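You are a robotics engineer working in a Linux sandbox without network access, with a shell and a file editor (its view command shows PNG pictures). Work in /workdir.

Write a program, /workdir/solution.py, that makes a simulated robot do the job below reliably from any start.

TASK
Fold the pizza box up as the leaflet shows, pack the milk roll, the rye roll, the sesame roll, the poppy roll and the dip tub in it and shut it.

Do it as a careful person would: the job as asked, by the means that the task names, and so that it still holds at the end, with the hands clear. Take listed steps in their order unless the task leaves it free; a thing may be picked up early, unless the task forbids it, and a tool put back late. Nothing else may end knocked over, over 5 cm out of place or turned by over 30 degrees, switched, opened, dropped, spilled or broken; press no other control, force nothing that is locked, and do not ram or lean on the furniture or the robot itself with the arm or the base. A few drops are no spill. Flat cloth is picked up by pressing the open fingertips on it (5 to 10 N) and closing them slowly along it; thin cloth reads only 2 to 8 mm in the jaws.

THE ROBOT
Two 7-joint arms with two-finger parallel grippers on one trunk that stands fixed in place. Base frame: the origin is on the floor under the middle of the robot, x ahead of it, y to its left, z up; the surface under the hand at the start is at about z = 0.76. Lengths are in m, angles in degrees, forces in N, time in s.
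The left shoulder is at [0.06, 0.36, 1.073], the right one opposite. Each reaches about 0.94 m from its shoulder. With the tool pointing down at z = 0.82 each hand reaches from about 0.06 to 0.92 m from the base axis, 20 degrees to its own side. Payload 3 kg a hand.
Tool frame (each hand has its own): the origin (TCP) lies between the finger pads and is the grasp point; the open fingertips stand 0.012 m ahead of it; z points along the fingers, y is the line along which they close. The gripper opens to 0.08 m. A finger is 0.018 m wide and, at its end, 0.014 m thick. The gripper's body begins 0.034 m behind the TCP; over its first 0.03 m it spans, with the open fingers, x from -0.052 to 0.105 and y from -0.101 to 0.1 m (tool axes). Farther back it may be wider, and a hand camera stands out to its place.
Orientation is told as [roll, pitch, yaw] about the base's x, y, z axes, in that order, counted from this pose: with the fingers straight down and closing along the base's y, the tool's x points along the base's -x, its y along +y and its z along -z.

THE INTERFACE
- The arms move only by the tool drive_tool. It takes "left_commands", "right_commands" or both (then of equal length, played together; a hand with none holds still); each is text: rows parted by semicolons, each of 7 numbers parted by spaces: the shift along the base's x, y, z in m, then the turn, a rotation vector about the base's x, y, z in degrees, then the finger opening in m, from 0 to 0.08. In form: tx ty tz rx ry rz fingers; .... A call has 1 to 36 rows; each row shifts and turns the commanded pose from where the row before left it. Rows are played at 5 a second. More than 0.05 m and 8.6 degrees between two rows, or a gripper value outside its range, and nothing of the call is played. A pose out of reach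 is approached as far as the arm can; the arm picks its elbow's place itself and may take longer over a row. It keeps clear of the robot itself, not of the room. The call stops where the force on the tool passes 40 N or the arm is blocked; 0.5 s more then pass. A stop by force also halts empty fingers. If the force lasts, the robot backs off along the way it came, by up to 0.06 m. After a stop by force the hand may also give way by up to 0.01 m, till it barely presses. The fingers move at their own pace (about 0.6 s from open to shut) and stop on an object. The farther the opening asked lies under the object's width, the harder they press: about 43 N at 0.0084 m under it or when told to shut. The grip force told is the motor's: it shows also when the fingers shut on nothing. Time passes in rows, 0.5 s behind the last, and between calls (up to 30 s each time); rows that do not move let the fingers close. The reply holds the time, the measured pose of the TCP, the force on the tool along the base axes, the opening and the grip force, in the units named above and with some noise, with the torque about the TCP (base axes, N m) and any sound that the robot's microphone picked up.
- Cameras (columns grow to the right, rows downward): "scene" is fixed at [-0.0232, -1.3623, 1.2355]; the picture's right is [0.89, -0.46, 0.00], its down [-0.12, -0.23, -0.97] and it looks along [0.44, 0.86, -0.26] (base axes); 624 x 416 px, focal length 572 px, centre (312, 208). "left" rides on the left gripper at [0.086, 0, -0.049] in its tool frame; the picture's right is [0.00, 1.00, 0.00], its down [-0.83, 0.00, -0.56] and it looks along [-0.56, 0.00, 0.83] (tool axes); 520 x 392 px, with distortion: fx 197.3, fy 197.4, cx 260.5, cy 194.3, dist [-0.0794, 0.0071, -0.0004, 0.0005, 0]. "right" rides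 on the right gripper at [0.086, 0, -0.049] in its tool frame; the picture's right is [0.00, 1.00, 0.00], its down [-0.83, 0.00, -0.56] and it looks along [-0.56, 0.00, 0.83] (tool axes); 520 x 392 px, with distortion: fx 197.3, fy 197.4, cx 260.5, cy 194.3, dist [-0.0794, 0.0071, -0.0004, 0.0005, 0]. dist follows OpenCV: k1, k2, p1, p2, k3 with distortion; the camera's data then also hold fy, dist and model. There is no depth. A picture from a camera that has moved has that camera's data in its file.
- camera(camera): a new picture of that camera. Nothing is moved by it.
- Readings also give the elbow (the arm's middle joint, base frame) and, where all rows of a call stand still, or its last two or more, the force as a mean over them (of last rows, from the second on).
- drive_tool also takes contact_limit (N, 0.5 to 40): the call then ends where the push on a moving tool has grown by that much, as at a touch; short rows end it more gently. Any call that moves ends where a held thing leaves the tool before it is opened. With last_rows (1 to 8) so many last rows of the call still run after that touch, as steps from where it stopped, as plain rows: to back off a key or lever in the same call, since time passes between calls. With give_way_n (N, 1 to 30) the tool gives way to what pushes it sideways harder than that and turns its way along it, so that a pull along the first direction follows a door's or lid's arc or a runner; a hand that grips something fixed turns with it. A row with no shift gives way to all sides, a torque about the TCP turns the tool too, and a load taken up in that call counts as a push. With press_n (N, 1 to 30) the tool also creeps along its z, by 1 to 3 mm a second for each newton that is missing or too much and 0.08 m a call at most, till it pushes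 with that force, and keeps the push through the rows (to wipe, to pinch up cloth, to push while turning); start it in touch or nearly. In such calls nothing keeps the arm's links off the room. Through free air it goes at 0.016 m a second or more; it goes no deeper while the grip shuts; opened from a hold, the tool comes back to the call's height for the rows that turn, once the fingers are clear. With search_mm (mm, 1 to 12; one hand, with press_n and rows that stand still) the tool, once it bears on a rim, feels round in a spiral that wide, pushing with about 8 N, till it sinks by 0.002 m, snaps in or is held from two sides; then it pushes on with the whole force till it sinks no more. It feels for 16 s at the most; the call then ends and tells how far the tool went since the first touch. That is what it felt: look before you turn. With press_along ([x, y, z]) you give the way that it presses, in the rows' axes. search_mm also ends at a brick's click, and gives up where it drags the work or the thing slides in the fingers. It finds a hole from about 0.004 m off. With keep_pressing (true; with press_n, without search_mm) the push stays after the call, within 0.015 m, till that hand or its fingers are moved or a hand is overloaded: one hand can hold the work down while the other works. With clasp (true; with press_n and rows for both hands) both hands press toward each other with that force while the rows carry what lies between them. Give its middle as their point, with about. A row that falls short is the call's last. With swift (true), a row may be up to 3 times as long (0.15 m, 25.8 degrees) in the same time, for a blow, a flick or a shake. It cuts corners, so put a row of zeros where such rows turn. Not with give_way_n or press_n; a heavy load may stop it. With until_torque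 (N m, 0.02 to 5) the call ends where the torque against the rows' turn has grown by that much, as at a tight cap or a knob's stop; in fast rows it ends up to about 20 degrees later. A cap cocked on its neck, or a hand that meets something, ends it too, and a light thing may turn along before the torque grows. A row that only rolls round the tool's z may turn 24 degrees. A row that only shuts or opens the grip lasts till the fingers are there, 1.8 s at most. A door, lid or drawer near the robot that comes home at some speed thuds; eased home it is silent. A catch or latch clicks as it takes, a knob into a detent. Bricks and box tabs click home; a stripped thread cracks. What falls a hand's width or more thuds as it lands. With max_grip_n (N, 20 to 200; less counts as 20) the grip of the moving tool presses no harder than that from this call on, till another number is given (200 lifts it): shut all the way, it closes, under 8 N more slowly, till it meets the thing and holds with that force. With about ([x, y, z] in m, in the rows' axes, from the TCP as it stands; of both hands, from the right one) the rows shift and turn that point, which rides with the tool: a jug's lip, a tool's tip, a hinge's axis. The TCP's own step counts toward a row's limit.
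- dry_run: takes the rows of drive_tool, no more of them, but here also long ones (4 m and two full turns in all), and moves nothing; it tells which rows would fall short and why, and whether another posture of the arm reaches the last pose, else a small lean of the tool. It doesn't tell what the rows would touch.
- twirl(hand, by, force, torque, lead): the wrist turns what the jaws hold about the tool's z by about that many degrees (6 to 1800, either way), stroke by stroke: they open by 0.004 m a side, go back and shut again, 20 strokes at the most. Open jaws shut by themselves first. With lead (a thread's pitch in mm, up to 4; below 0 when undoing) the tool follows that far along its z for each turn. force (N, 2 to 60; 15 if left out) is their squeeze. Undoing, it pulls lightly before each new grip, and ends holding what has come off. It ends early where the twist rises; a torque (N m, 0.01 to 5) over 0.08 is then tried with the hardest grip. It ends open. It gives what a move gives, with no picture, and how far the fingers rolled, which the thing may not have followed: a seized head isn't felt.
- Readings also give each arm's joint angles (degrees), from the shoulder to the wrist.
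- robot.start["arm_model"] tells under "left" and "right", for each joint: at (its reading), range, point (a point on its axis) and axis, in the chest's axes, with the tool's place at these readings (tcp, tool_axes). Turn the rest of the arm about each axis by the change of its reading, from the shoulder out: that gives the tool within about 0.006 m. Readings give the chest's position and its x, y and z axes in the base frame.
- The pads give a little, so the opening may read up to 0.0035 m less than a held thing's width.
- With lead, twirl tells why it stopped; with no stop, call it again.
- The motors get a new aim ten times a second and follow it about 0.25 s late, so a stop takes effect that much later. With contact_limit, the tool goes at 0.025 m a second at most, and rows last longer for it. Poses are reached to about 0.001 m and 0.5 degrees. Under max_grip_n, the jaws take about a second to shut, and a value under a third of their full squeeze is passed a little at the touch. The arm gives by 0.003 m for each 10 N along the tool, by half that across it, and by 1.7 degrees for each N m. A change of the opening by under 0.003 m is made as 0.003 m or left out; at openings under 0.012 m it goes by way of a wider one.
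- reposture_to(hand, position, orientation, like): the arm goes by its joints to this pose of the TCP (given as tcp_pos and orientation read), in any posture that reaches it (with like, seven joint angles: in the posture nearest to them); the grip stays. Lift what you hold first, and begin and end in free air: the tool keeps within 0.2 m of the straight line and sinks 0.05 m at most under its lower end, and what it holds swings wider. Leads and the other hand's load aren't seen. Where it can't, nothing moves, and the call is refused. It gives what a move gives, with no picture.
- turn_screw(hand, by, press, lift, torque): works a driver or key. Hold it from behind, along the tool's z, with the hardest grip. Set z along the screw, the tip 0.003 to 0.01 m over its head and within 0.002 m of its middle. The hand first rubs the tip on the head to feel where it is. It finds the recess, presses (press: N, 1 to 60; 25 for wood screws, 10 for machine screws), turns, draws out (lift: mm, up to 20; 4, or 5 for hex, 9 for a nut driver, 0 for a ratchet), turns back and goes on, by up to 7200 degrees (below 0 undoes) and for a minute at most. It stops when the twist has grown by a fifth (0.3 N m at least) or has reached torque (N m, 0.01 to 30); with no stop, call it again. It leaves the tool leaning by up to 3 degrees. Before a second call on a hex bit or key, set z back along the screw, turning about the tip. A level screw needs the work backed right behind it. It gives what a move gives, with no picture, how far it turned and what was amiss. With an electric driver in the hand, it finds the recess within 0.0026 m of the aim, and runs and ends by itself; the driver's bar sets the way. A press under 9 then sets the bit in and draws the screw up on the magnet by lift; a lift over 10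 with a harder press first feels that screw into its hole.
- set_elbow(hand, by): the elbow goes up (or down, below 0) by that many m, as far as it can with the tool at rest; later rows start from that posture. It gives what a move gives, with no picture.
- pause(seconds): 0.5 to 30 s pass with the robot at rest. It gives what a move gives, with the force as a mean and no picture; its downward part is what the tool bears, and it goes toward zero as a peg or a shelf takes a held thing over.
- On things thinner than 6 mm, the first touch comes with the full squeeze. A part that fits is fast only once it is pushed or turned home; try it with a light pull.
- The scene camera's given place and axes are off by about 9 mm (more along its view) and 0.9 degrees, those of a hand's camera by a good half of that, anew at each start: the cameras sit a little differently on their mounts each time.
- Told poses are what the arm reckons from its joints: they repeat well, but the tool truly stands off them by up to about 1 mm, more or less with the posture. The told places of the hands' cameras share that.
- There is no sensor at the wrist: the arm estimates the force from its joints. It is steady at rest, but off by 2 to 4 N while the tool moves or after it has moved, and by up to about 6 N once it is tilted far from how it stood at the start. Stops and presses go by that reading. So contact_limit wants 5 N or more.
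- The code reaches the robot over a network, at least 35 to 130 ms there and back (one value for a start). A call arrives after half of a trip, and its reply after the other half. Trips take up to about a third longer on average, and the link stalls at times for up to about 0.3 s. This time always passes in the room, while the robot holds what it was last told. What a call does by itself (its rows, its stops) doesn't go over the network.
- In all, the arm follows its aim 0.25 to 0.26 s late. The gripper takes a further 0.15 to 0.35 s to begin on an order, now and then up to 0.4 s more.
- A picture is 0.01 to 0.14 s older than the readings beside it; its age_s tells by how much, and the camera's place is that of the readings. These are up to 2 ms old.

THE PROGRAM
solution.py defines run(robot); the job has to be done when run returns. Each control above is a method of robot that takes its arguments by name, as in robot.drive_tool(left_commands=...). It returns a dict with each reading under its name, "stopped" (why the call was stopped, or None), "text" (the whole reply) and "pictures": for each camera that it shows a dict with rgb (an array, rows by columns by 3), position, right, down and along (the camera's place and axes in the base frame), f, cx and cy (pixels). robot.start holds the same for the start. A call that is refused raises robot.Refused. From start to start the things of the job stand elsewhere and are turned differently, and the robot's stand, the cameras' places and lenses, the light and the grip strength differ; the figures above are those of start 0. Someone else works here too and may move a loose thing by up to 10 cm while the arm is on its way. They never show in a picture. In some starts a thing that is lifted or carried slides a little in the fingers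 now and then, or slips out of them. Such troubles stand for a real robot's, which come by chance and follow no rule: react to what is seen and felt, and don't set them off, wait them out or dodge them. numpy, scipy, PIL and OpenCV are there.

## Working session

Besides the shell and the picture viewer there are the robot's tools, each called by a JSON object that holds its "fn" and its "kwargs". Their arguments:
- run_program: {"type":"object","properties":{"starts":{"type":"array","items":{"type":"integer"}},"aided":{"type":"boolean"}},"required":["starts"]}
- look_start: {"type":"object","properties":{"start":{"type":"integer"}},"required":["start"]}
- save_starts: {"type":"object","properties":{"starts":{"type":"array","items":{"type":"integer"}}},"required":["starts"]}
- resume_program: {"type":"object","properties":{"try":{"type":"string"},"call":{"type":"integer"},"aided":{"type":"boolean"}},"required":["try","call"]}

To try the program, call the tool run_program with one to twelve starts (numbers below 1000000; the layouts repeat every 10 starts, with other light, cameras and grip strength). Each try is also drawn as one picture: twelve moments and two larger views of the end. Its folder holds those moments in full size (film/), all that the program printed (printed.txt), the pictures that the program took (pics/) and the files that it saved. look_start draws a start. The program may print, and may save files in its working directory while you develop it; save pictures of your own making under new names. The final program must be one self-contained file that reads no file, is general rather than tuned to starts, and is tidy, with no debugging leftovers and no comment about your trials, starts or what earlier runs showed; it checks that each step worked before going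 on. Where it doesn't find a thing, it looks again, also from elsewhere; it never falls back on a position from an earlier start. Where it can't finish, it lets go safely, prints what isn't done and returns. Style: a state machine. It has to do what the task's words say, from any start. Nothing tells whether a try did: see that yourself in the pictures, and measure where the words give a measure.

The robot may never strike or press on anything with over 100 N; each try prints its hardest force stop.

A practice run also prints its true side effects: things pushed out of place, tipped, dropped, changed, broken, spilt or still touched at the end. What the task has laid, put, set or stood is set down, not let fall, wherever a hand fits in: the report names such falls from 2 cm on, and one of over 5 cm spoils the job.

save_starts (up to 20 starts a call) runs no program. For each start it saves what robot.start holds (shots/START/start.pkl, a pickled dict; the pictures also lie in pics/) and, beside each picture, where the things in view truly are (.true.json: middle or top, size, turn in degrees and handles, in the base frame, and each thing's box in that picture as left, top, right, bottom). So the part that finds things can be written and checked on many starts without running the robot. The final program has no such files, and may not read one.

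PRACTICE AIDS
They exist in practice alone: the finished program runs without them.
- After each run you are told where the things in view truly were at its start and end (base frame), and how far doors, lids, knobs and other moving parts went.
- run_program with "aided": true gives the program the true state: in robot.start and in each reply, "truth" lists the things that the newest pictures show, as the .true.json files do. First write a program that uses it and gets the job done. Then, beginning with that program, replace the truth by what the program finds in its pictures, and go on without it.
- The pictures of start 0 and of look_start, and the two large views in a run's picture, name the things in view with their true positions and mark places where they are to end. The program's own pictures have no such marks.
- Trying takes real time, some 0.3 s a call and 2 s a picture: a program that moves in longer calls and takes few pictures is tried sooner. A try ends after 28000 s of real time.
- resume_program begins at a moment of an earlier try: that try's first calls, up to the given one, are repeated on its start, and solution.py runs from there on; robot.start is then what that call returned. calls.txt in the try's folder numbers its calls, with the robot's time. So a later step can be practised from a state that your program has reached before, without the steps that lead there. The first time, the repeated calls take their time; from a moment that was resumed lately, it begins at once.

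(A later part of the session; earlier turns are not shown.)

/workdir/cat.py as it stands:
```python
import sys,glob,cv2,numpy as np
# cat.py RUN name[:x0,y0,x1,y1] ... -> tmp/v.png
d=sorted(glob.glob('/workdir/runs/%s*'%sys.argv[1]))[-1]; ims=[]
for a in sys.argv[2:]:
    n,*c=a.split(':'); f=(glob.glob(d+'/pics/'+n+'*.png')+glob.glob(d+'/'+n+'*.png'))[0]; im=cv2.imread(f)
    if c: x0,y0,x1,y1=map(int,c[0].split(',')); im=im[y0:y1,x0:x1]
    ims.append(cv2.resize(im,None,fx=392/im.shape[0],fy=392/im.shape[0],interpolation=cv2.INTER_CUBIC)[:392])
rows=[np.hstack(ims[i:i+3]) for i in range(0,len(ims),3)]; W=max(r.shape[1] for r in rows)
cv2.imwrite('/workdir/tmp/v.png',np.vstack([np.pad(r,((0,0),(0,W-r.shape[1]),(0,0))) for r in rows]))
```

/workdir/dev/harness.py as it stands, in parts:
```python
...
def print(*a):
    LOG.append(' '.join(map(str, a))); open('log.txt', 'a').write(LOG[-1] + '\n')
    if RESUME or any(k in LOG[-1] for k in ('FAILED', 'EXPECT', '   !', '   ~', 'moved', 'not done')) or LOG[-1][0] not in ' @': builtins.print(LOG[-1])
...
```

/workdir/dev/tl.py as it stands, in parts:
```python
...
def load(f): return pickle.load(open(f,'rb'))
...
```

{"fn": "run_program", "kwargs": {"starts": [3,7,8,10,14,16,19,12], "aided": true}}

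```text
start 3: the program ran to its end; ended at 804 s after 438 calls; force stops 0; side effects: none; picture: runs/075_start3/film.png
truly, at the start (base frame, m): pizza box middle [0.608, -0.288, 0.761], turned -171.0 degrees; milk roll middle [0.47, 0.145, 0.782], turned -77.0 degrees; pizza box inside top [0.608, -0.29, 0.763], turned -171.0 degrees; rye roll middle [0.488, 0.063, 0.781], turned -52.0 degrees; sesame roll middle [0.554, 0.164, 0.781], turned -27.0 degrees; poppy roll middle [0.572, 0.082, 0.781], turned -2.0 degrees; dip tub middle [0.671, 0.062, 0.773], turned -99.0 degrees; pizza box back wall middle [0.628, -0.41, 0.761], turned to -0.0 degrees (shut 90.0, open 0.0); pizza box left side middle [0.725, -0.269, 0.761], turned to 0.0 degrees (shut 90.0, open 0.0); pizza box right side middle [0.491, -0.307, 0.761], turned to 0.0 degrees (shut 90.0, open 0.0); pizza box left back ear middle [0.744, -0.39, 0.761], turned to 0.0 degrees (shut 90.0, open 0.0); pizza box front wall middle [0.588, -0.166, 0.761], turned to -0.0 degrees (shut 90.0, open 0.0); pizza box right back ear middle [0.511, -0.428, 0.761], turned to 0.0 degrees (shut 90.0, open 0.0); pizza box wall top middle [0.583, -0.137, 0.761], turned to -0.0 degrees (shut 90.0, open 0.0); pizza box left front ear middle [0.705, -0.148, 0.761], turned to -0.0 degrees (shut 90.0, open 0.0); pizza box right front ear middle [0.472, -0.186, 0.761], turned to -0.0 degrees (shut 90.0, open 0.0)
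truly, at the end (base frame, m): pizza box wall top middle [0.523, -0.035, 0.815], turned to 86.9 degrees (shut 90.0, open 0.0); pizza box lid middle [0.523, -0.136, 0.814], turned to 92.8 degrees (shut 90.0, open 0.0); pizza box lid flap middle [0.523, -0.043, 0.791], turned to 86.9 degrees (shut 90.0, open 0.0); pizza box inner wall middle [0.523, -0.039, 0.789], turned to 92.3 degrees (shut 90.0, open 0.0); pizza box front wall middle [0.523, -0.032, 0.788], turned to 89.5 degrees (shut 90.0, open 0.0); pizza box right side middle [0.431, -0.129, 0.788], turned to 89.6 degrees (shut 90.0, open 0.0); pizza box left side middle [0.614, -0.128, 0.788], turned to 90.1 degrees (shut 90.0, open 0.0); pizza box back wall middle [0.523, -0.226, 0.788], turned to 87.6 degrees (shut 90.0, open 0.0); bread board middle [0.521, 0.114, 0.764], turned -77.0 degrees; pizza box leaflet middle [0.83, 0.16, 0.893], turned -75.0 degrees
truly, parts that move: pizza box back wall turns from 90 (shut) to 0 (open) degrees: -0 at the start, -0.2 to 90.5 on the way, 87.6 at the end; pizza box left side turns from 90 (shut) to 0 (open) degrees: 0 at the start, -0.1 to 156.6 on the way, 90.1 at the end; pizza box right side turns from 90 (shut) to 0 (open) degrees: 0 at the start, 0 to 155.4 on the way, 89.6 at the end; pizza box left back ear turns from 90 (shut) to 0 (open) degrees: 0 at the start, -55.7 to 161.8 on the way, 89.5 at the end; pizza box front wall turns from 90 (shut) to 0 (open) degrees: -0 at the start, -0.6 to 90.5 on the way, 89.5 at the end; pizza box right back ear turns from 90 (shut) to 0 (open) degrees: 0 at the start, -60 to 161.8 on the way, 89.5 at the end; pizza box wall top turns from 90 (shut) to 0 (open) degrees: -0 at the start, -0 to 97.3 on the way, 86.9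 at the end; pizza box left front ear turns from 90 (shut) to 0 (open) degrees: -0 at the start, -64 to 162.4 on the way, 89.6 at the end
   ! 172 inner_wall stopped in row 15 (left hand): the held thing left the tool; the commanded pose is now the
   ! 381 stow stopped in row 1 (left hand): the held thing left the tool; the commanded pose is now the

start 7: the program ran to its end; ended at 789 s after 432 calls; force stops 0; side effects: none; picture: runs/075_start7/film.png
truly, at the start (base frame, m): pizza box middle [0.586, -0.151, 0.761], turned -171.0 degrees; milk roll middle [0.487, 0.222, 0.782], turned -90.0 degrees; pizza box inside top [0.586, -0.153, 0.763], turned -171.0 degrees; rye roll middle [0.487, 0.138, 0.781], turned -65.0 degrees; sesame roll middle [0.573, 0.222, 0.781], turned -40.0 degrees; poppy roll middle [0.573, 0.138, 0.781], turned -15.0 degrees; dip tub middle [0.667, 0.129, 0.773], turned -85.0 degrees; pizza box right side middle [0.47, -0.171, 0.761], turned to 0.0 degrees (shut 90.0, open 0.0); pizza box right back ear middle [0.49, -0.291, 0.761], turned to 0.0 degrees (shut 90.0, open 0.0); pizza box back wall middle [0.606, -0.273, 0.761], turned to -0.0 degrees (shut 90.0, open 0.0); bread board middle [0.53, 0.18, 0.764], turned -90.0 degrees; pizza box right front ear middle [0.45, -0.05, 0.761], turned to -0.0 degrees (shut 90.0, open 0.0); pizza box front wall middle [0.566, -0.03, 0.761], turned to -0.0 degrees (shut 90.0, open 0.0); pizza box left side middle [0.703, -0.132, 0.761], turned to 0.0 degrees (shut 90.0, open 0.0); pizza box wall top middle [0.561, 0.0, 0.761], turned to -0.0 degrees (shut 90.0, open 0.0); pizza box left back ear middle [0.723, -0.253, 0.761], turned to 0.0 degrees (shut 90.0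, open 0.0)
truly, at the end (base frame, m): pizza box middle [0.521, -0.12, 0.761], turned 180.0 degrees; pizza box wall top middle [0.521, -0.026, 0.815], turned to 86.9 degrees (shut 90.0, open 0.0); pizza box lid middle [0.521, -0.127, 0.814], turned to 92.9 degrees (shut 90.0, open 0.0); pizza box lid flap middle [0.521, -0.034, 0.791], turned to 86.9 degrees (shut 90.0, open 0.0); pizza box inner wall middle [0.521, -0.03, 0.789], turned to 92.3 degrees (shut 90.0, open 0.0); pizza box front wall middle [0.521, -0.023, 0.788], turned to 89.5 degrees (shut 90.0, open 0.0); pizza box right lid wing middle [0.434, -0.123, 0.793], turned to 91.6 degrees (shut 90.0, open 0.0); pizza box right side middle [0.429, -0.119, 0.788], turned to 89.9 degrees (shut 90.0, open 0.0); pizza box left lid wing middle [0.607, -0.124, 0.793], turned to 91.5 degrees (shut 90.0, open 0.0); pizza box left side middle [0.612, -0.12, 0.788], turned to 90.1 degrees (shut 90.0, open 0.0); pizza box back wall middle [0.521, -0.217, 0.788], turned to 87.6 degrees (shut 90.0, open 0.0); bread board middle [0.53, 0.18, 0.764], turned -90.0 degrees
truly, parts that move: pizza box right side turns from 90 (shut) to 0 (open) degrees: 0 at the start, 0 to 155.2 on the way, 89.9 at the end; pizza box right back ear turns from 90 (shut) to 0 (open) degrees: 0 at the start, -59.6 to 162.4 on the way, 89.5 at the end; pizza box back wall turns from 90 (shut) to 0 (open) degrees: -0 at the start, -0.1 to 90.5 on the way, 87.6 at the end; pizza box right front ear turns from 90 (shut) to 0 (open) degrees: -0 at the start, -52.3 to 161.8 on the way, 89.6 at the end; pizza box front wall turns from 90 (shut) to 0 (open) degrees: -0 at the start, -0.3 to 90.5 on the way, 89.5 at the end; pizza box left side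 turns from 90 (shut) to 0 (open) degrees: 0 at the start, -0.1 to 156.4 on the way, 90.1 at the end; pizza box wall top turns from 90 (shut) to 0 (open) degrees: -0 at the start, -0 to 97.4 on the way, 86.9 at the end; pizza box left back ear turns from 90 (shut) to 0 (open) degrees: 0 at the start, -55.1 to 163.3 on the way, 89.5 at the end
   ! 236 square_wings stopped in row 8 (left hand): the held thing left the tool; the commanded pose is now the

start 8: the program ran to its end; ended at 824 s after 453 calls; force stops 0; side effects: none; picture: runs/075_start8/film.png
truly, at the start (base frame, m): pizza box middle [0.614, -0.148, 0.761], turned -175.0 degrees; milk roll middle [0.479, 0.215, 0.782], turned -83.0 degrees; pizza box inside top [0.614, -0.15, 0.763], turned -175.0 degrees; rye roll middle [0.49, 0.132, 0.781], turned -58.0 degrees; sesame roll middle [0.564, 0.226, 0.781], turned -33.0 degrees; poppy roll middle [0.575, 0.143, 0.781], turned -8.0 degrees; dip tub middle [0.668, 0.147, 0.773], turned -91.0 degrees; pizza box right side middle [0.496, -0.158, 0.761], turned to 0.0 degrees (shut 90.0, open 0.0); pizza box right front ear middle [0.486, -0.036, 0.761], turned to -0.0 degrees (shut 90.0, open 0.0); pizza box front wall middle [0.603, -0.025, 0.761], turned to -0.0 degrees (shut 90.0, open 0.0); pizza box wall top middle [0.601, 0.004, 0.761], turned to -0.0 degrees (shut 90.0, open 0.0); pizza box inner wall middle [0.599, 0.034, 0.761], turned to -0.0 degrees (shut 90.0, open 0.0); bread board middle [0.527, 0.179, 0.764], turned -83.0 degrees; pizza box right back ear middle [0.506, -0.28, 0.761], turned to 0.0 degrees (shut 90.0, open 0.0); pizza box leaflet middle [0.83, 0.26, 0.893], turned -75.0 degrees; pizza box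 back wall middle [0.624, -0.271, 0.761], turned to -0.0 degrees (shut 90.0, open 0.0)
truly, at the end (base frame, m): pizza box wall top middle [0.519, -0.026, 0.815], turned to 87.8 degrees (shut 90.0, open 0.0); pizza box lid middle [0.519, -0.127, 0.814], turned to 92.9 degrees (shut 90.0, open 0.0); pizza box lid flap middle [0.519, -0.035, 0.791], turned to 86.8 degrees (shut 90.0, open 0.0); pizza box inner wall middle [0.519, -0.03, 0.789], turned to 91.4 degrees (shut 90.0, open 0.0); pizza box front wall middle [0.519, -0.023, 0.788], turned to 89.5 degrees (shut 90.0, open 0.0); pizza box right lid wing middle [0.432, -0.123, 0.793], turned to 91.5 degrees (shut 90.0, open 0.0); pizza box right side middle [0.427, -0.12, 0.788], turned to 89.8 degrees (shut 90.0, open 0.0); pizza box left lid wing middle [0.605, -0.124, 0.793], turned to 90.4 degrees (shut 90.0, open 0.0); pizza box left side middle [0.61, -0.12, 0.788], turned to 90.0 degrees (shut 90.0, open 0.0); pizza box back wall middle [0.518, -0.217, 0.788], turned to 87.6 degrees (shut 90.0, open 0.0); bread board middle [0.527, 0.179, 0.764], turned -83.0 degrees
truly, parts that move: pizza box right side turns from 90 (shut) to 0 (open) degrees: 0 at the start, 0 to 155.6 on the way, 89.8 at the end; pizza box right front ear turns from 90 (shut) to 0 (open) degrees: -0 at the start, -52.9 to 162.7 on the way, 89.6 at the end; pizza box front wall turns from 90 (shut) to 0 (open) degrees: -0 at the start, -0.4 to 90.5 on the way, 89.5 at the end; pizza box wall top turns from 90 (shut) to 0 (open) degrees: -0 at the start, -0 to 97.4 on the way, 87.8 at the end; pizza box inner wall turns from 90 (shut) to 0 (open) degrees: -0 at the start, -0 to 111.2 on the way, 91.4 at the end; pizza box right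 back ear turns from 90 (shut) to 0 (open) degrees: 0 at the start, -60.8 to 162.5 on the way, 89.5 at the end; pizza box back wall turns from 90 (shut) to 0 (open) degrees: -0 at the start, -0.1 to 90.5 on the way, 87.6 at the end; pizza box left side turns from 90 (shut) to 0 (open) degrees: 0 at the start, -0.1 to 156.7 on the way, 90 at the end
   ! 223 square_wings stopped in row 9 (right hand): the held thing left the tool; the commanded pose is now the

start 10: the program ran to its end; ended at 808 s after 425 calls; force stops 0; side effects: none; picture: runs/075_start10/film.png
truly, at the start (base frame, m): pizza box middle [0.604, -0.254, 0.761], turned -178.0 degrees; milk roll middle [0.475, 0.113, 0.782], turned -80.0 degrees; pizza box inside top [0.604, -0.256, 0.763], turned -178.0 degrees; rye roll middle [0.489, 0.03, 0.781], turned -55.0 degrees; sesame roll middle [0.56, 0.127, 0.781], turned -30.0 degrees; poppy roll middle [0.574, 0.044, 0.781], turned -5.0 degrees; dip tub middle [0.669, 0.04, 0.773], turned -88.0 degrees; pizza box right side middle [0.486, -0.258, 0.761], turned to 0.0 degrees (shut 90.0, open 0.0); pizza box right front ear middle [0.482, -0.136, 0.761], turned to -0.0 degrees (shut 90.0, open 0.0); pizza box right back ear middle [0.49, -0.381, 0.761], turned to 0.0 degrees (shut 90.0, open 0.0); bread board middle [0.525, 0.078, 0.764], turned -80.0 degrees; pizza box front wall middle [0.6, -0.131, 0.761], turned to -0.0 degrees (shut 90.0, open 0.0); pizza box wall top middle [0.599, -0.101, 0.761], turned to -0.0 degrees (shut 90.0, open 0.0); pizza box back wall middle [0.608, -0.378, 0.761], turned to -0.0 degrees (shut 90.0, open 0.0); pizza box inner wall middle [0.598, -0.072, 0.761], turned to -0.0 degrees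 (shut 90.0, open 0.0); pizza box left side middle [0.722, -0.25, 0.761], turned to 0.0 degrees (shut 90.0, open 0.0)
truly, at the end (base frame, m): pizza box wall top middle [0.521, -0.068, 0.815], turned to 83.9 degrees (shut 90.0, open 0.0); pizza box lid middle [0.52, -0.169, 0.813], turned to 93.2 degrees (shut 90.0, open 0.0); pizza box lid flap middle [0.521, -0.077, 0.789], turned to 86.5 degrees (shut 90.0, open 0.0); pizza box inner wall middle [0.521, -0.072, 0.789], turned to 95.3 degrees (shut 90.0, open 0.0); pizza box front wall middle [0.521, -0.065, 0.788], turned to 89.5 degrees (shut 90.0, open 0.0); pizza box right lid wing middle [0.434, -0.166, 0.792], turned to 92.1 degrees (shut 90.0, open 0.0); pizza box right side middle [0.429, -0.162, 0.788], turned to 90.0 degrees (shut 90.0, open 0.0); pizza box left side middle [0.612, -0.162, 0.788], turned to 90.1 degrees (shut 90.0, open 0.0); pizza box back wall middle [0.52, -0.26, 0.788], turned to 87.7 degrees (shut 90.0, open 0.0); bread board middle [0.525, 0.078, 0.764], turned -80.0 degrees; pizza box leaflet middle [0.829, 0.158, 0.893], turned -79.0 degrees
truly, parts that move: pizza box right side turns from 90 (shut) to 0 (open) degrees: 0 at the start, 0 to 155.4 on the way, 90 at the end; pizza box right front ear turns from 90 (shut) to 0 (open) degrees: -0 at the start, -52.6 to 161.3 on the way, 89.6 at the end; pizza box right back ear turns from 90 (shut) to 0 (open) degrees: 0 at the start, -60.1 to 162.6 on the way, 89.5 at the end; pizza box front wall turns from 90 (shut) to 0 (open) degrees: -0 at the start, -0.4 to 90.5 on the way, 89.5 at the end; pizza box wall top turns from 90 (shut) to 0 (open) degrees: -0 at the start, -0 to 97.2 on the way, 83.9 at the end; pizza box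 back wall turns from 90 (shut) to 0 (open) degrees: -0 at the start, -1.1 to 90.5 on the way, 87.7 at the end; pizza box inner wall turns from 90 (shut) to 0 (open) degrees: -0 at the start, -0 to 112.8 on the way, 95.3 at the end; pizza box left side turns from 90 (shut) to 0 (open) degrees: 0 at the start, -0.1 to 156.6 on the way, 90.1 at the end
   ! 169 inner_wall stopped in row 12 (left hand): the held thing left the tool; the commanded pose is now the
   ! 229 square_wings stopped in row 8 (right hand): the held thing left the tool; the commanded pose is now the

start 14: the program ran to its end; ended at 812 s after 437 calls; force stops 1, the hardest at 40 N; side effects: none; picture: runs/075_start14/film.png
truly, at the start (base frame, m): pizza box middle [0.563, -0.32, 0.761], turned -164.0 degrees; milk roll middle [0.487, 0.072, 0.782], turned -90.0 degrees; pizza box inside top [0.564, -0.322, 0.763], turned -164.0 degrees; rye roll middle [0.487, -0.012, 0.781], turned -65.0 degrees; sesame roll middle [0.573, 0.072, 0.781], turned -40.0 degrees; poppy roll middle [0.573, -0.012, 0.781], turned -15.0 degrees; dip tub middle [0.666, -0.012, 0.773], turned -77.0 degrees; pizza box back wall middle [0.596, -0.439, 0.761], turned to -0.0 degrees (shut 90.0, open 0.0); pizza box right back ear middle [0.482, -0.47, 0.761], turned to 0.0 degrees (shut 90.0, open 0.0); pizza box right side middle [0.449, -0.352, 0.761], turned to 0.0 degrees (shut 90.0, open 0.0); pizza box left back ear middle [0.71, -0.407, 0.761], turned to 0.0 degrees (shut 90.0, open 0.0); pizza box lid middle [0.628, -0.553, 0.761], turned to 0.0 degrees (shut 90.0, open 0.0); pizza box right lid wing middle [0.525, -0.585, 0.761], turned to 0.0 degrees (shut 90.0, open 0.0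); pizza box left side middle [0.677, -0.288, 0.761], turned to 0.0 degrees (shut 90.0, open 0.0); pizza box right front ear middle [0.417, -0.234, 0.761], turned to -0.0 degrees (shut 90.0, open 0.0); pizza box front wall middle [0.53, -0.201, 0.761], turned to -0.0 degrees (shut 90.0, open 0.0)
truly, at the end (base frame, m): pizza box wall top middle [0.523, -0.111, 0.815], turned to 87.7 degrees (shut 90.0, open 0.0); pizza box lid middle [0.522, -0.212, 0.813], turned to 93.0 degrees (shut 90.0, open 0.0); pizza box lid flap middle [0.523, -0.12, 0.79], turned to 86.7 degrees (shut 90.0, open 0.0); pizza box inner wall middle [0.523, -0.115, 0.789], turned to 91.5 degrees (shut 90.0, open 0.0); pizza box front wall middle [0.523, -0.108, 0.788], turned to 89.5 degrees (shut 90.0, open 0.0); pizza box right lid wing middle [0.436, -0.208, 0.792], turned to 92.1 degrees (shut 90.0, open 0.0); pizza box right side middle [0.43, -0.205, 0.788], turned to 89.6 degrees (shut 90.0, open 0.0); pizza box left side middle [0.614, -0.205, 0.788], turned to 89.7 degrees (shut 90.0, open 0.0); pizza box back wall middle [0.522, -0.303, 0.788], turned to 87.7 degrees (shut 90.0, open 0.0); bread board middle [0.53, 0.03, 0.764], turned -90.0 degrees; pizza box leaflet middle [0.83, 0.11, 0.893], turned -75.0 degrees
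truly, parts that move: pizza box back wall turns from 90 (shut) to 0 (open) degrees: -0 at the start, -0.1 to 90.5 on the way, 87.7 at the end; pizza box right back ear turns from 90 (shut) to 0 (open) degrees: 0 at the start, -59.6 to 160.9 on the way, 89.5 at the end; pizza box right side turns from 90 (shut) to 0 (open) degrees: 0 at the start, 0 to 155.3 on the way, 89.6 at the end; pizza box left back ear turns from 90 (shut) to 0 (open) degrees: 0 at the start, -56.1 to 163.3 on the way, 89.5 at the end; pizza box lid turns from 90 (shut) to 0 (open) degrees: 0 at the start, -2.6 to 93 on the way, 93 at the end; pizza box right lid wing turns from 90 (shut) to 0 (open) degrees: 0 at the start, -0.4 to 172 on the way, 92.1 at the end; pizza box left side turns from 90 (shut) to 0 (open) degrees: 0 at the start, -0.1 to 156.9 on the way, 89.7 at the end; pizza box right front ear turns from 90 (shut) to 0 (open) degrees: -0 at the start, -52.3 to 161.8 on the way, 89.6 at the end
   ! 26 place_blank stopped in row 19 (right hand): the force on the tool passed its limit at 40 N (the readin
place_blank: stopped in row 19 (right hand): the force on the tool passed its limit at 40 N (the readings are from after the stop)
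   ! 175 inner_wall stopped in row 15 (left hand): the held thing left the tool; the commanded pose is now the
   ! 236 square_wings stopped in row 8 (left hand): the held thing left the tool; the commanded pose is now the 
   moved sesame roll [-22. -18.] 0.008 hand z 0.05

start 16: the program ran to its end; ended at 637 s after 332 calls; force stops 0; side effects: none; picture: runs/075_start16/film.png
truly, at the start (base frame, m): pizza box middle [0.552, -0.187, 0.761], turned 150.0 degrees; milk roll middle [0.435, 0.242, 0.782], turned -88.0 degrees; pizza box inside top [0.551, -0.189, 0.763], turned 150.0 degrees; rye roll middle [0.439, 0.158, 0.781], turned -63.0 degrees; sesame roll middle [0.521, 0.246, 0.781], turned -38.0 degrees; poppy roll middle [0.525, 0.162, 0.781], turned -13.0 degrees; dip tub middle [0.625, 0.14, 0.773], turned -90.0 degrees; bread board middle [0.48, 0.202, 0.764], turned -88.0 degrees; pizza box leaflet middle [0.78, 0.26, 0.893], turned -75.0 degrees; pizza box left side middle [0.655, -0.246, 0.761], turned to 0.0 degrees (shut 90.0, open 0.0); pizza box front wall middle [0.613, -0.08, 0.761], turned to -0.0 degrees (shut 90.0, open 0.0); pizza box left front ear middle [0.715, -0.139, 0.761], turned to -0.0 degrees (shut 90.0, open 0.0); pizza box wall top middle [0.628, -0.054, 0.761], turned to -0.0 degrees (shut 90.0, open 0.0); pizza box back wall middle [0.491, -0.295, 0.761], turned to -0.0 degrees (shut 90.0, open 0.0); pizza box left back ear middle [0.595, -0.352, 0.761], turned to 0.0 degrees (shut 90.0, open 0.0); pizza box right side middle [0.449, -0.129, 0.761], turned to 0.0 degrees (shut 90.0, open 0.0)
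truly, at the end (base frame, m): pizza box middle [0.5, -0.12, 0.761], turned -180.0 degrees; milk roll middle [0.458, 0.222, 0.782], turned -88.0 degrees; pizza box inside top [0.5, -0.122, 0.763], turned -180.0 degrees; rye roll middle [0.439, 0.158, 0.781], turned -63.0 degrees; sesame roll middle [0.521, 0.246, 0.781], turned -38.0 degrees; poppy roll middle [0.525, 0.162, 0.781], turned -13.0 degrees; dip tub middle [0.625, 0.14, 0.773], turned -90.0 degrees; pizza box lid flap middle [0.502, -0.444, 0.869], turned to 49.0 degrees (shut 90.0, open 0.0); bread board middle [0.48, 0.202, 0.764], turned -88.0 degrees; pizza box lid middle [0.501, -0.351, 0.815], turned to -2.6 degrees (shut 90.0, open 0.0); pizza box right lid wing middle [0.415, -0.347, 0.836], turned to 93.1 degrees (shut 90.0, open 0.0); pizza box left lid wing middle [0.587, -0.346, 0.836], turned to 93.0 degrees (shut 90.0, open 0.0); pizza box back wall middle [0.501, -0.241, 0.772], turned to 23.5 degrees (shut 90.0, open 0.0); pizza box right back ear middle [0.438, -0.216, 0.788], turned to 85.9 degrees (shut 90.0, open 0.0); pizza box left back ear middle [0.563, -0.215, 0.788], turned to 85.7 degrees (shut 90.0, open 0.0); pizza box wall top middle [0.5, -0.026, 0.815], turned to 87.2 degrees (shut 90.0, open 0.0)
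truly, parts that move: pizza box left side turns from 90 (shut) to 0 (open) degrees: 0 at the start, -0.1 to 156.6 on the way, 90 at the end; pizza box front wall turns from 90 (shut) to 0 (open) degrees: -0 at the start, -0.5 to 90.5 on the way, 89.5 at the end; pizza box left front ear turns from 90 (shut) to 0 (open) degrees: -0 at the start, -63.9 to 162.6 on the way, 89.6 at the end; pizza box wall top turns from 90 (shut) to 0 (open) degrees: -0 at the start, -0 to 98 on the way, 87.2 at the end; pizza box back wall turns from 90 (shut) to 0 (open) degrees: -0 at the start, -0.1 to 26.3 on the way, 23.5 at the end; pizza box left back ear turns from 90 (shut) to 0 (open) degrees: 0 at the start, -55.3 to 161.6 on the way, 85.7 at the end; pizza box right side turns from 90 (shut) to 0 (open) degrees: 0 at the start, 0 to 155.6 on the way, 89.7 at the end; pizza box right front ear turns from 90 (shut) to 0 (open) degrees: -0 at the start, -53.2 to 161.8 on the way, 89.6 at the end
   moved milk roll [ 23. -19.] 0.008 hand z 0.05
   moved milk roll [ 23. -19.] 0.008 hand z 0.12
Not done: packing the milk roll, packing the rye roll, packing the sesame roll, packing the poppy roll, packing the dip tub, shutting the box

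start 19: the program ran to its end; ended at 794 s after 429 calls; force stops 0; side effects: none; picture: runs/075_start19/film.png
truly, at the start (base frame, m): pizza box middle [0.676, -0.15, 0.761], turned -165.0 degrees; milk roll middle [0.584, 0.204, 0.782], turned -92.0 degrees; pizza box inside top [0.676, -0.152, 0.763], turned -165.0 degrees; rye roll middle [0.581, 0.12, 0.781], turned -67.0 degrees; sesame roll middle [0.67, 0.201, 0.781], turned -42.0 degrees; poppy roll middle [0.667, 0.117, 0.781], turned -17.0 degrees; dip tub middle [0.766, 0.132, 0.773], turned -91.0 degrees; pizza box right side middle [0.562, -0.182, 0.761], turned to 0.0 degrees (shut 90.0, open 0.0); bread board middle [0.626, 0.161, 0.764], turned -92.0 degrees; pizza box right front ear middle [0.529, -0.063, 0.761], turned to -0.0 degrees (shut 90.0, open 0.0); pizza box right back ear middle [0.595, -0.3, 0.761], turned to 0.0 degrees (shut 90.0, open 0.0); pizza box front wall middle [0.643, -0.031, 0.761], turned to -0.0 degrees (shut 90.0, open 0.0); pizza box back wall middle [0.709, -0.269, 0.761], turned to -0.0 degrees (shut 90.0, open 0.0); pizza box wall top middle [0.635, -0.002, 0.761], turned to -0.0 degrees (shut 90.0, open 0.0); pizza box inner wall middle [0.627, 0.026, 0.761], turned to -0.0 degrees (shut 90.0, open 0.0); pizza box left side middle [0.79, -0.119, 0.761], turned to 0.0 degrees (shut 90.0, open 0.0)
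truly, at the end (base frame, m): pizza box wall top middle [0.622, -0.025, 0.815], turned to 88.7 degrees (shut 90.0, open 0.0); pizza box lid middle [0.622, -0.126, 0.813], turned to 92.9 degrees (shut 90.0, open 0.0); pizza box lid flap middle [0.622, -0.034, 0.79], turned to 86.8 degrees (shut 90.0, open 0.0); pizza box inner wall middle [0.622, -0.029, 0.789], turned to 90.5 degrees (shut 90.0, open 0.0); pizza box front wall middle [0.622, -0.022, 0.788], turned to 89.5 degrees (shut 90.0, open 0.0); pizza box right lid wing middle [0.538, -0.122, 0.793], turned to 99.2 degrees (shut 90.0, open 0.0); pizza box right side middle [0.53, -0.118, 0.788], turned to 90.0 degrees (shut 90.0, open 0.0); pizza box left side middle [0.713, -0.119, 0.788], turned to 90.0 degrees (shut 90.0, open 0.0); pizza box back wall middle [0.621, -0.217, 0.788], turned to 87.7 degrees (shut 90.0, open 0.0); bread board middle [0.626, 0.161, 0.764], turned -92.0 degrees
truly, parts that move: pizza box right side turns from 90 (shut) to 0 (open) degrees: 0 at the start, 0 to 155.4 on the way, 90 at the end; pizza box right front ear turns from 90 (shut) to 0 (open) degrees: -0 at the start, -53 to 162 on the way, 89.6 at the end; pizza box right back ear turns from 90 (shut) to 0 (open) degrees: 0 at the start, -60.1 to 162.3 on the way, 89.5 at the end; pizza box front wall turns from 90 (shut) to 0 (open) degrees: -0 at the start, -0.4 to 90.5 on the way, 89.5 at the end; pizza box back wall turns from 90 (shut) to 0 (open) degrees: -0 at the start, -0.1 to 90.5 on the way, 87.7 at the end; pizza box wall top turns from 90 (shut) to 0 (open) degrees: -0 at the start, -0 to 97.9 on the way, 88.7 at the end; pizza box inner wall turns from 90 (shut) to 0 (open) degrees: -0 at the start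, -0 to 110 on the way, 90.5 at the end; pizza box left side turns from 90 (shut) to 0 (open) degrees: 0 at the start, -0.1 to 156.6 on the way, 90 at the end

start 12: the program ran to its end; ended at 875 s after 492 calls; force stops 1, the hardest at 40 N; side effects: none; picture: runs/075_start12/film.png
truly, at the start (base frame, m): pizza box middle [0.549, -0.22, 0.761], turned -157.0 degrees; milk roll middle [0.437, 0.172, 0.782], turned -90.0 degrees; pizza box inside top [0.55, -0.222, 0.763], turned -157.0 degrees; rye roll middle [0.437, 0.088, 0.781], turned -65.0 degrees; sesame roll middle [0.523, 0.172, 0.781], turned -40.0 degrees; poppy roll middle [0.523, 0.088, 0.781], turned -15.0 degrees; dip tub middle [0.621, 0.085, 0.773], turned -82.0 degrees; pizza box leaflet middle [0.78, 0.21, 0.893], turned -75.0 degrees; bread board middle [0.48, 0.13, 0.764], turned -90.0 degrees; pizza box back wall middle [0.598, -0.333, 0.761], turned to -0.0 degrees (shut 90.0, open 0.0); pizza box left back ear middle [0.706, -0.286, 0.761], turned to 0.0 degrees (shut 90.0, open 0.0); pizza box left side middle [0.658, -0.174, 0.761], turned to 0.0 degrees (shut 90.0, open 0.0); pizza box lid middle [0.644, -0.442, 0.761], turned to 0.0 degrees (shut 90.0, open 0.0); pizza box left lid wing middle [0.745, -0.403, 0.761], turned to 0.0 degrees (shut 90.0, open 0.0); pizza box right back ear middle [0.489, -0.379, 0.761], turned to 0.0 degrees (shut 90.0, open 0.0); pizza box left front ear middle [0.609, -0.061, 0.761], turned to -0.0 degrees (shut 90.0, open 0.0)
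truly, at the end (base frame, m): pizza box wall top middle [0.507, -0.027, 0.815], turned to 87.5 degrees (shut 90.0, open 0.0); pizza box lid middle [0.507, -0.128, 0.813], turned to 93.1 degrees (shut 90.0, open 0.0); pizza box lid flap middle [0.507, -0.036, 0.79], turned to 86.7 degrees (shut 90.0, open 0.0); pizza box inner wall middle [0.507, -0.031, 0.789], turned to 91.8 degrees (shut 90.0, open 0.0); pizza box front wall middle [0.507, -0.024, 0.788], turned to 89.5 degrees (shut 90.0, open 0.0); pizza box right lid wing middle [0.42, -0.124, 0.792], turned to 91.9 degrees (shut 90.0, open 0.0); pizza box right side middle [0.415, -0.121, 0.788], turned to 89.9 degrees (shut 90.0, open 0.0); pizza box left lid wing middle [0.593, -0.125, 0.792], turned to 92.1 degrees (shut 90.0, open 0.0); pizza box left side middle [0.598, -0.121, 0.788], turned to 89.9 degrees (shut 90.0, open 0.0); pizza box back wall middle [0.506, -0.219, 0.788], turned to 87.7 degrees (shut 90.0, open 0.0); bread board middle [0.479, 0.132, 0.764], turned -89.0 degrees; pizza box leaflet middle [0.78, 0.21, 0.893], turned -75.0 degrees
truly, parts that move: pizza box back wall turns from 90 (shut) to 0 (open) degrees: -0 at the start, -0.1 to 90.5 on the way, 87.7 at the end; pizza box left back ear turns from 90 (shut) to 0 (open) degrees: 0 at the start, -55.1 to 162.7 on the way, 89.5 at the end; pizza box left side turns from 90 (shut) to 0 (open) degrees: 0 at the start, -0.1 to 156.4 on the way, 89.9 at the end; pizza box lid turns from 90 (shut) to 0 (open) degrees: 0 at the start, -2.7 to 93.1 on the way, 93.1 at the end; pizza box left lid wing turns from 90 (shut) to 0 (open) degrees: 0 at the start, -0.1 to 172 on the way, 92.1 at the end; pizza box right back ear turns from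 90 (shut) to 0 (open) degrees: 0 at the start, -59.8 to 161.8 on the way, 89.5 at the end; pizza box left front ear turns from 90 (shut) to 0 (open) degrees: -0 at the start, -63.5 to 163.2 on the way, 89.6 at the end; pizza box right side turns from 90 (shut) to 0 (open) degrees: 0 at the start, 0 to 155.2 on the way, 89.9 at the end
   ! 118 back_ears stopped in row 22 (left hand): the force on the tool passed its limit at 40 N (the reading
back_ears: stopped in row 22 (left hand): the force on the tool passed its limit at 40 N (the readings are from after the stop)
```

```bash
cd /workdir; sed -n '/find_good/,$p' runs/075_start16/log.txt | cut -c1-130 | head -50; echo; head -14 runs/075_start14/log.txt| cut -c1-150; echo; grep -A8 'far_side' runs/075_start12/log.txt | sed -n '5,20p' | cut -c1-150; grep -h -A2 '@.*turn_back' runs/075_start19/log.txt; tail -6 runs/075_start19/log.txt
```

```text
@256 find_good
@257 grasp
   see 259 milk roll [-0. -1.] yaw -6 floor 0.008/0.008 
   moved milk roll [ 23. -19.] 0.008 hand z 0.05
   see 262 milk roll None 
@263 grasp
   moved milk roll [ 23. -19.] 0.008 hand z 0.12
   see 265 milk roll None 
@265 find_good
   see 268 milk roll None 
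   see 270 milk roll [-1. -1.] yaw -2 floor 0.008/0.008 
@270 grasp
   see 272 milk roll [-0. -1.] yaw 1 floor 0.008/0.008 
   see 275 milk roll None 
@276 grasp
   see 278 milk roll [-0. -1.] yaw 1 floor 0.008/0.008 
   see 281 milk roll None 
@282 grasp
   see 284 milk roll [-0. -1.] yaw 1 floor 0.008/0.008 
   see 287 milk roll None 
@288 grasp
   see 290 milk roll [-0. -0.] yaw 1 floor 0.008/0.008 
   see 293 milk roll None 
@294 grasp
   see 296 milk roll [-0. -1.] yaw 1 floor 0.008/0.008 
   see 299 milk roll None 
@300 grasp
   see 302 milk roll [ 0. -0.] yaw 1 floor 0.008/0.008 
   see 305 milk roll None 
@306 grasp
   see 308 milk roll [-0. -1.] yaw 2 floor 0.008/0.008 
   see 311 milk roll None 
@312 grasp
   see 314 milk roll [-0. -1.] yaw 2 floor 0.008/0.008 
   see 317 milk roll None 
@318 grasp
   see 320 milk roll [-0. -1.] yaw 2 floor 0.008/0.008 
   see 323 milk roll None 
@324 grasp
   see 326 milk roll [-0. -1.] yaw 1 floor 0.008/0.008 
   see 329 milk roll None 
Not done: packing the milk roll, packing the rye roll, packing the sesame roll, packing the poppy roll, packing the dip tub, shutt

@0 survey
   look 14 (0.563 -0.320 15.8) err 0.5 0.8 -0.1 1052/1098 | 
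@14 survey_goods
   see 16 None False 5
@17 place_blank
   look 23 (0.534 -0.320 2.3) err 0.1 0.4 -0.1 188/197 | 
@23 place_blank
   ! 26 place_blank stopped in row 19 (right hand): the force on the tool passed its limit at 40 N (the readin
place_blank: stopped in row 19 (right hand): the force on the tool passed its limit at 40 N (the readings are from after the stop)
   look 31 (0.448 -0.323 1.0) err 0.1 1.2 -0.3 105/105 | 
@31 place_blank
@31 start_far_side
   look 34 (0.448 -0.323 1.0) err 0.8 1.2 -0.2 78/78 | 
   look 40 (0.448 -0.323 0.9) err -2.1 -1.0 0.6 402/408 | 

@53 near_side
   look 77 (0.423 -0.227 -1.1) err -0.8 -0.3 0.0 188/198 | sn 88/? sf 22/? bw 0/0
@77 far_side
   look 96 (0.422 -0.229 -2.0) err 1.2 -2.8 -0.2 100/103 | sn 88/89 sf 91/89
@96 back_ears
   look 107 (0.531 -0.178 -0.2) err 0.4 -0.3 -0.2 433/470 | sn 90/? sf 90/?
   ! 118 back_ears stopped in row 22 (left hand): the force on the tool passed its limit at 40 N (the reading
back_ears: stopped in row 22 (left hand): the force on the tool passed its limit at 40 N (the readings are from after the stop)
   look 127 (0.562 -0.161 9.7) err 0.9 -0.7 -0.2 377/420 | sn 90/? sf 87/? efB 80/? enB -1/4
@127 back_ears
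   look 137 (0.563 -0.182 0.0) err 0.6 -0.6 -0.1 396/417 | sn 90/? sf 90/? efB 89/86 enB 2/4
@235 turn_back
   look 240 (0.615 -0.145 -89.8) err -0.6 0.3 0.4 255/261 | bw 29/24
   look 251 (0.615 -0.120 0.0) err 0.6 -0.5 -0.3 286/340 | bw 22/? flap 52/49 wn 105/100 wf 101/100
@401 find_good
@401 raise_lid
   look 406 (0.615 -0.120 0.0) err 0.6 -0.3 -0.3 300/340 | bw 23/? lid -1/-3
@412 tuck_flap
@420 press_lid
   look 429 (0.622 -0.119 0.0) err -2.1 -0.3 0.1 395/456 | bw 88/? lid 90/93
```

```bash
cd /workdir; for s in 3 7 8 10 14 19 12; do echo == $s; sed -n '/find_good/,$p' runs/075_start$s/log.txt | grep 'lies\|None\|False\|look' | cut -c1-130; done; sed -n '20,28p' runs/075_start14/calls.txt | cut -c1-200; sed -n '116,120p' runs/075_start12/calls.txt | cut -c1-200
```

```text
== 3
   see 291 milk roll None 
   see 296 milk roll [-0. -2.] yaw -2 floor 0.003/0.003 lies [-1.  1.] tilt 0
   see 312 rye roll None 
   see 317 rye roll [ 0. -1.] yaw -1 floor 0.003/0.003 lies [-2. -2.] tilt 0
   see 348 sesame roll None 
   see 353 sesame roll [-1.  0.] yaw 1 floor 0.003/0.003 lies [ 1. -1.] tilt 0
   see 384 poppy roll None 
   see 389 poppy roll [-0. -0.] yaw 2 floor 0.003/0.003 lies [-0. -1.] tilt 0
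   see 405 dip tub None 
   see 410 dip tub [-0. -1.] yaw 16 floor 0.003/0.003 lies [0. 0.] tilt 0
   look 415 (0.516 -0.129 0.0) err -0.8 -0.6 0.3 279/331 | bw 23/? lid -2/-2
   look 438 (0.523 -0.129 0.0) err -0.3 -0.4 0.5 364/472 | bw 88/? lid 89/93
== 7
   see 285 milk roll None 
   see 290 milk roll [1. 1.] yaw 0 floor 0.003/0.003 lies [2. 0.] tilt 0
   see 306 rye roll None 
   see 311 rye roll [1. 0.] yaw -3 floor 0.003/0.003 lies [-0.  2.] tilt 0
   see 342 sesame roll None 
   see 347 sesame roll [ 0. -0.] yaw -1 floor 0.003/0.003 lies [2. 0.] tilt 0
   see 378 poppy roll None 
   see 383 poppy roll [-0.  0.] yaw 0 floor 0.003/0.003 lies [-0. -1.] tilt 0
   see 399 dip tub None 
   see 404 dip tub [1. 1.] yaw -11 floor 0.003/0.003 lies [-0.  0.] tilt 0
   look 409 (0.515 -0.120 0.0) err -0.6 0.4 -0.2 281/329 | bw 21/? lid -0/-2
   look 432 (0.521 -0.120 -0.2) err 0.1 0.6 -0.0 397/471 | bw 88/? lid 91/93
== 8
   see 272 milk roll None 
   see 277 milk roll [0. 0.] yaw -4 floor 0.003/0.003 lies [-2. -0.] tilt 0
   see 293 rye roll None 
   see 298 rye roll [0. 0.] yaw -2 floor 0.003/0.003 lies [-1.  0.] tilt 0
   see 364 sesame roll None 
   see 369 sesame roll [-0.  0.] yaw 0 floor 0.003/0.003 lies [1. 1.] tilt 0
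   see 399 poppy roll None 
   see 404 poppy roll [-1.  1.] yaw -3 floor 0.003/0.003 lies [-1. -3.] tilt 0
   see 420 dip tub None 
   see 425 dip tub [ 0. -0.] yaw 2 floor 0.003/0.003 lies [-0.  0.] tilt 0
   look 430 (0.514 -0.120 0.0) err -1.1 0.2 -0.1 291/315 | bw 24/? lid -1/-2
   look 453 (0.519 -0.120 -0.0) err 0.1 0.5 -0.2 396/440 | bw 87/? lid 91/93
== 10
   see 278 milk roll None 
   see 283 milk roll [2. 1.] yaw -3 floor 0.003/0.003 lies [2. 0.] tilt 0
   see 299 rye roll None 
   see 304 rye roll [2. 0.] yaw 0 floor 0.003/0.003 lies [-1.  1.] tilt 0
   see 335 sesame roll None 
   see 340 sesame roll [2. 0.] yaw -3 floor 0.003/0.003 lies [1. 0.] tilt 0
   see 371 poppy roll None 
   see 376 poppy roll [2. 0.] yaw -6 floor 0.003/0.003 lies [-0. -1.] tilt 0
   see 392 dip tub None 
   see 397 dip tub [2. 1.] yaw 14 floor 0.003/0.003 lies [-1. -1.] tilt 0
   look 402 (0.514 -0.163 0.0) err 0.9 0.9 -0.2 285/331 | bw 22/? lid -1/-2
   look 425 (0.520 -0.162 -0.1) err 0.6 0.7 -0.2 422/491 | bw 89/? lid 89/93
== 14
   see 284 milk roll None 
   see 289 milk roll [-1. -1.] yaw 0 floor 0.003/0.003 lies [4. 1.] tilt 0
   see 305 rye roll None 
   see 310 rye roll [-2. -1.] yaw 1 floor 0.003/0.003 lies [2. 3.] tilt 0
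   see 347 sesame roll None 
   see 352 sesame roll [-3. -0.] yaw -5 floor 0.003/0.003 lies [4. 1.] tilt 0
   see 383 poppy roll None 
   see 388 poppy roll [-4. -1.] yaw 0 floor 0.003/0.003 lies [ 2. -1.] tilt 0
   see 404 dip tub None 
   see 409 dip tub [-2. -1.] yaw -17 floor 0.003/0.003 lies [3. 0.] tilt 0
   look 414 (0.517 -0.205 0.0) err -0.3 -0.4 -0.1 281/335 | bw 23/? lid -2/-2
   look 437 (0.522 -0.205 0.0) err -0.9 -0.3 0.5 379/427 | bw 88/? lid 90/93
== 19
   see 282 milk roll None 
   see 287 milk roll [ 0. -1.] yaw 0 floor 0.003/0.003 lies [3. 1.] tilt 0
   see 303 rye roll None 
   see 308 rye roll [-0. -1.] yaw 0 floor 0.003/0.003 lies [2. 1.] tilt 0
   see 339 sesame roll None 
   see 344 sesame roll [ 1. -0.] yaw -2 floor 0.003/0.003 lies [0. 1.] tilt 0
   see 375 poppy roll None 
   see 380 poppy roll [ 0. -1.] yaw -2 floor 0.003/0.003 lies [0. 1.] tilt 0
   see 396 dip tub None 
   see 401 dip tub [ 1. -0.] yaw -6 floor 0.003/0.003 lies [-1.  0.] tilt 0
   look 406 (0.615 -0.120 0.0) err 0.6 -0.3 -0.3 300/340 | bw 23/? lid -1/-3
   look 429 (0.622 -0.119 0.0) err -2.1 -0.3 0.1 395/456 | bw 88/? lid 90/93
== 12
   see 310 milk roll None 
   see 315 milk roll [1. 0.] yaw -4 floor 0.003/0.003 lies [ 2. -1.] tilt 0
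   see 331 rye roll None 
   see 336 rye roll [-0.  0.] yaw -4 floor 0.003/0.003 lies [0. 1.] tilt 0
   see 367 sesame roll None 
   see 372 sesame roll [-1.  0.] yaw -7 floor 0.003/0.003 lies [ 2. -0.] tilt 0
   see 438 poppy roll None 
   see 443 poppy roll [-1.  1.] yaw -5 floor 0.003/0.003 lies [ 1. -1.] tilt 0
   see 459 dip tub None 
   see 464 dip tub [-0.  0.] yaw 4 floor 0.003/0.003 lies [1. 1.] tilt 0
   look 469 (0.500 -0.122 0.0) err 0.7 0.0 -0.1 392/442 | bw 20/? lid 1/-2
   look 492 (0.507 -0.121 -0.0) err -0.1 -0.5 -0.0 463/521 | bw 88/? lid 90/93
20 37.6 s drive_tool
21 38.6 s drive_tool
22 40.8 s drive_tool
23 40.9 s camera
24 43.3 s drive_tool
25 44.7 s drive_tool
26 49.1 s drive_tool
27 50.7 s drive_tool
28 51.7 s drive_tool
116 214.2 s drive_tool
117 220.1 s drive_tool
118 224.9 s drive_tool
119 226.4 s drive_tool
120 227.2 s drive_tool
```

```bash
cd /workdir; python - <<'E'
import pickle,glob
for r in ('075_start12','071_start4','074_start4','075_start14','075_start3'):
    for f in sorted(glob.glob('runs/%s/look*.pkl'%r)):
        d=pickle.load(open(f,'rb'))
        if d['state'] in('back_ears','far_side'): print(r,f[-7:-4],d['true'] and (round(d['true']['x'],3),round(d['true']['y'],3),round(d['true']['angle'],1)),{(k if isinstance(k,str) else ''.join(map(str,k))):v for k,v in d['bends'].items() if k in('back wall','lid') or k[0] in ('side','wing') or (k[0]=='ear' and k[2]==-1)})
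E
ls runs/075_start12/pics | sed -n '1,200p' | grep png | tr '\n' ' ' | cut -c1-700; echo; ls runs/075_start16/pics | grep png | tail -30 | tr '\n' ' '
```

```text
075_start12 096 (np.float64(0.422), np.float64(-0.229), np.float64(-2.0)) {'side-1': 89.2, 'side1': 88.9, 'back wall': 1.2, 'ear1-1': -27.6}
075_start12 107 (np.float64(0.531), np.float64(-0.178), np.float64(-0.2)) {'back wall': 1.6, 'ear1-1': -27.5, 'lid': -1.8, 'ear-1-1': -29.8}
075_start12 127 (np.float64(0.562), np.float64(-0.161), np.float64(9.7)) {'ear-1-1': 3.7, 'back wall': 0.3, 'wing-1': 0.3, 'lid': -0.4}
075_start12 137 (np.float64(0.563), np.float64(-0.182), np.float64(0.0)) {'ear1-1': 86.4, 'back wall': 0.3, 'ear-1-1': 3.6, 'lid': -0.4}
075_start12 150 (np.float64(0.566), np.float64(-0.184), np.float64(0.8)) {'side-1': 86.1, 'side1': 89.2, 'ear-1-1': 86.2, 'ear1-1': 86.4}
071_start4 097 (np.float64(0.474), np.float64(-0.327), np.float64(-2.1)) {'side-1': 89.7, 'side1': 90.4, 'back wall': 1.2, 'ear1-1': -28.3}
071_start4 108 (np.float64(0.53), np.float64(-0.283), np.float64(0.0)) {'back wall': 1.5, 'ear1-1': -28.3, 'ear-1-1': -30.3, 'lid': -1.8}
071_start4 122 (np.float64(0.564), np.float64(-0.269), np.float64(12.8)) {'side-1': 89.9, 'ear-1-1': 3.8, 'side1': 85.8, 'back wall': 0.1}
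074_start4 108 (np.float64(0.53), np.float64(-0.284), np.float64(0.0)) {'back wall': 1.5, 'ear1-1': -28.3, 'ear-1-1': -30.3, 'lid': -1.9, 'wing1': 1.2}
074_start4 125 (np.float64(0.533), np.float64(-0.285), np.float64(0.2)) {'side-1': 83.7, 'side1': 85.0, 'ear-1-1': 87.2, 'ear1-1': 88.3}
075_start14 097 (np.float64(0.474), np.float64(-0.325), np.float64(-2.1)) {'side-1': 88.2, 'side1': 89.6, 'back wall': 1.2, 'ear1-1': -28.4}
075_start14 108 (np.float64(0.53), np.float64(-0.284), np.float64(0.2)) {'back wall': 1.8, 'ear1-1': -28.4, 'ear-1-1': -28.7, 'lid': -1.8}
075_start14 124 (np.float64(0.531), np.float64(-0.287), np.float64(0.0)) {'side-1': 86.2, 'side1': 85.4, 'ear-1-1': 86.6, 'ear1-1': 86.4}
075_start3 093 (np.float64(0.472), np.float64(-0.293), np.float64(-2.8)) {'side-1': 88.0, 'side1': 88.9, 'back wall': 1.0, 'ear1-1': -27.8}
075_start3 104 (np.float64(0.531), np.float64(-0.208), np.float64(0.0)) {'back wall': 1.4, 'ear-1-1': -28.5, 'ear1-1': -27.7, 'lid': -1.7}
075_start3 120 (np.float64(0.532), np.float64(-0.21), np.float64(-0.0)) {'side-1': 85.7, 'side1': 86.3, 'ear-1-1': 85.2, 'ear1-1': 86.9}
000_left.png 000_right.png 000_scene.png 003_right.png 006_right.png 008_right.png 011_right.png 015_right.png 017_right.png 019_left.png 028_right.png 036_right.png 040_right.png 042_left.png 045_left.png 047_left.png 066_left.png 067_right.png 095_left.png 096_right.png 119_right.png 131_left.png 132_right.png 154_left.png 155_right.png 166_left.png 167_right.png 182_right.png 193_left.png 194_right.png 210_left.png 220_left.png 221_right.png 235_left.png 260_left.png 261_right.png 270_left.png 311_left.png 312_right.png 323_left.png 324_right.png 327_left.png 330_left.png 356_left.png 361_left.png 364_left.png 368_left.png 378_left.png 383_left.png 386_left.png 389_left.png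 415_left.png 4

244_left.png 286_left.png 287_right.png 298_left.png 299_right.png 302_left.png 305_left.png 308_left.png 311_left.png 313_left.png 315_left.png 319_left.png 322_left.png 325_left.png 328_left.png 331_left.png 334_left.png 337_left.png 340_left.png 344_left.png 347_left.png 350_left.png 353_left.png 356_left.png 359_left.png 362_left.png 365_left.png 368_left.png 371_left.png 375_left.png 
```

```bash
cd /workdir; python cat.py 075_start16 305_left 308_left 315_left 319_left 322_left 325_left
```

```text
(no output)
```

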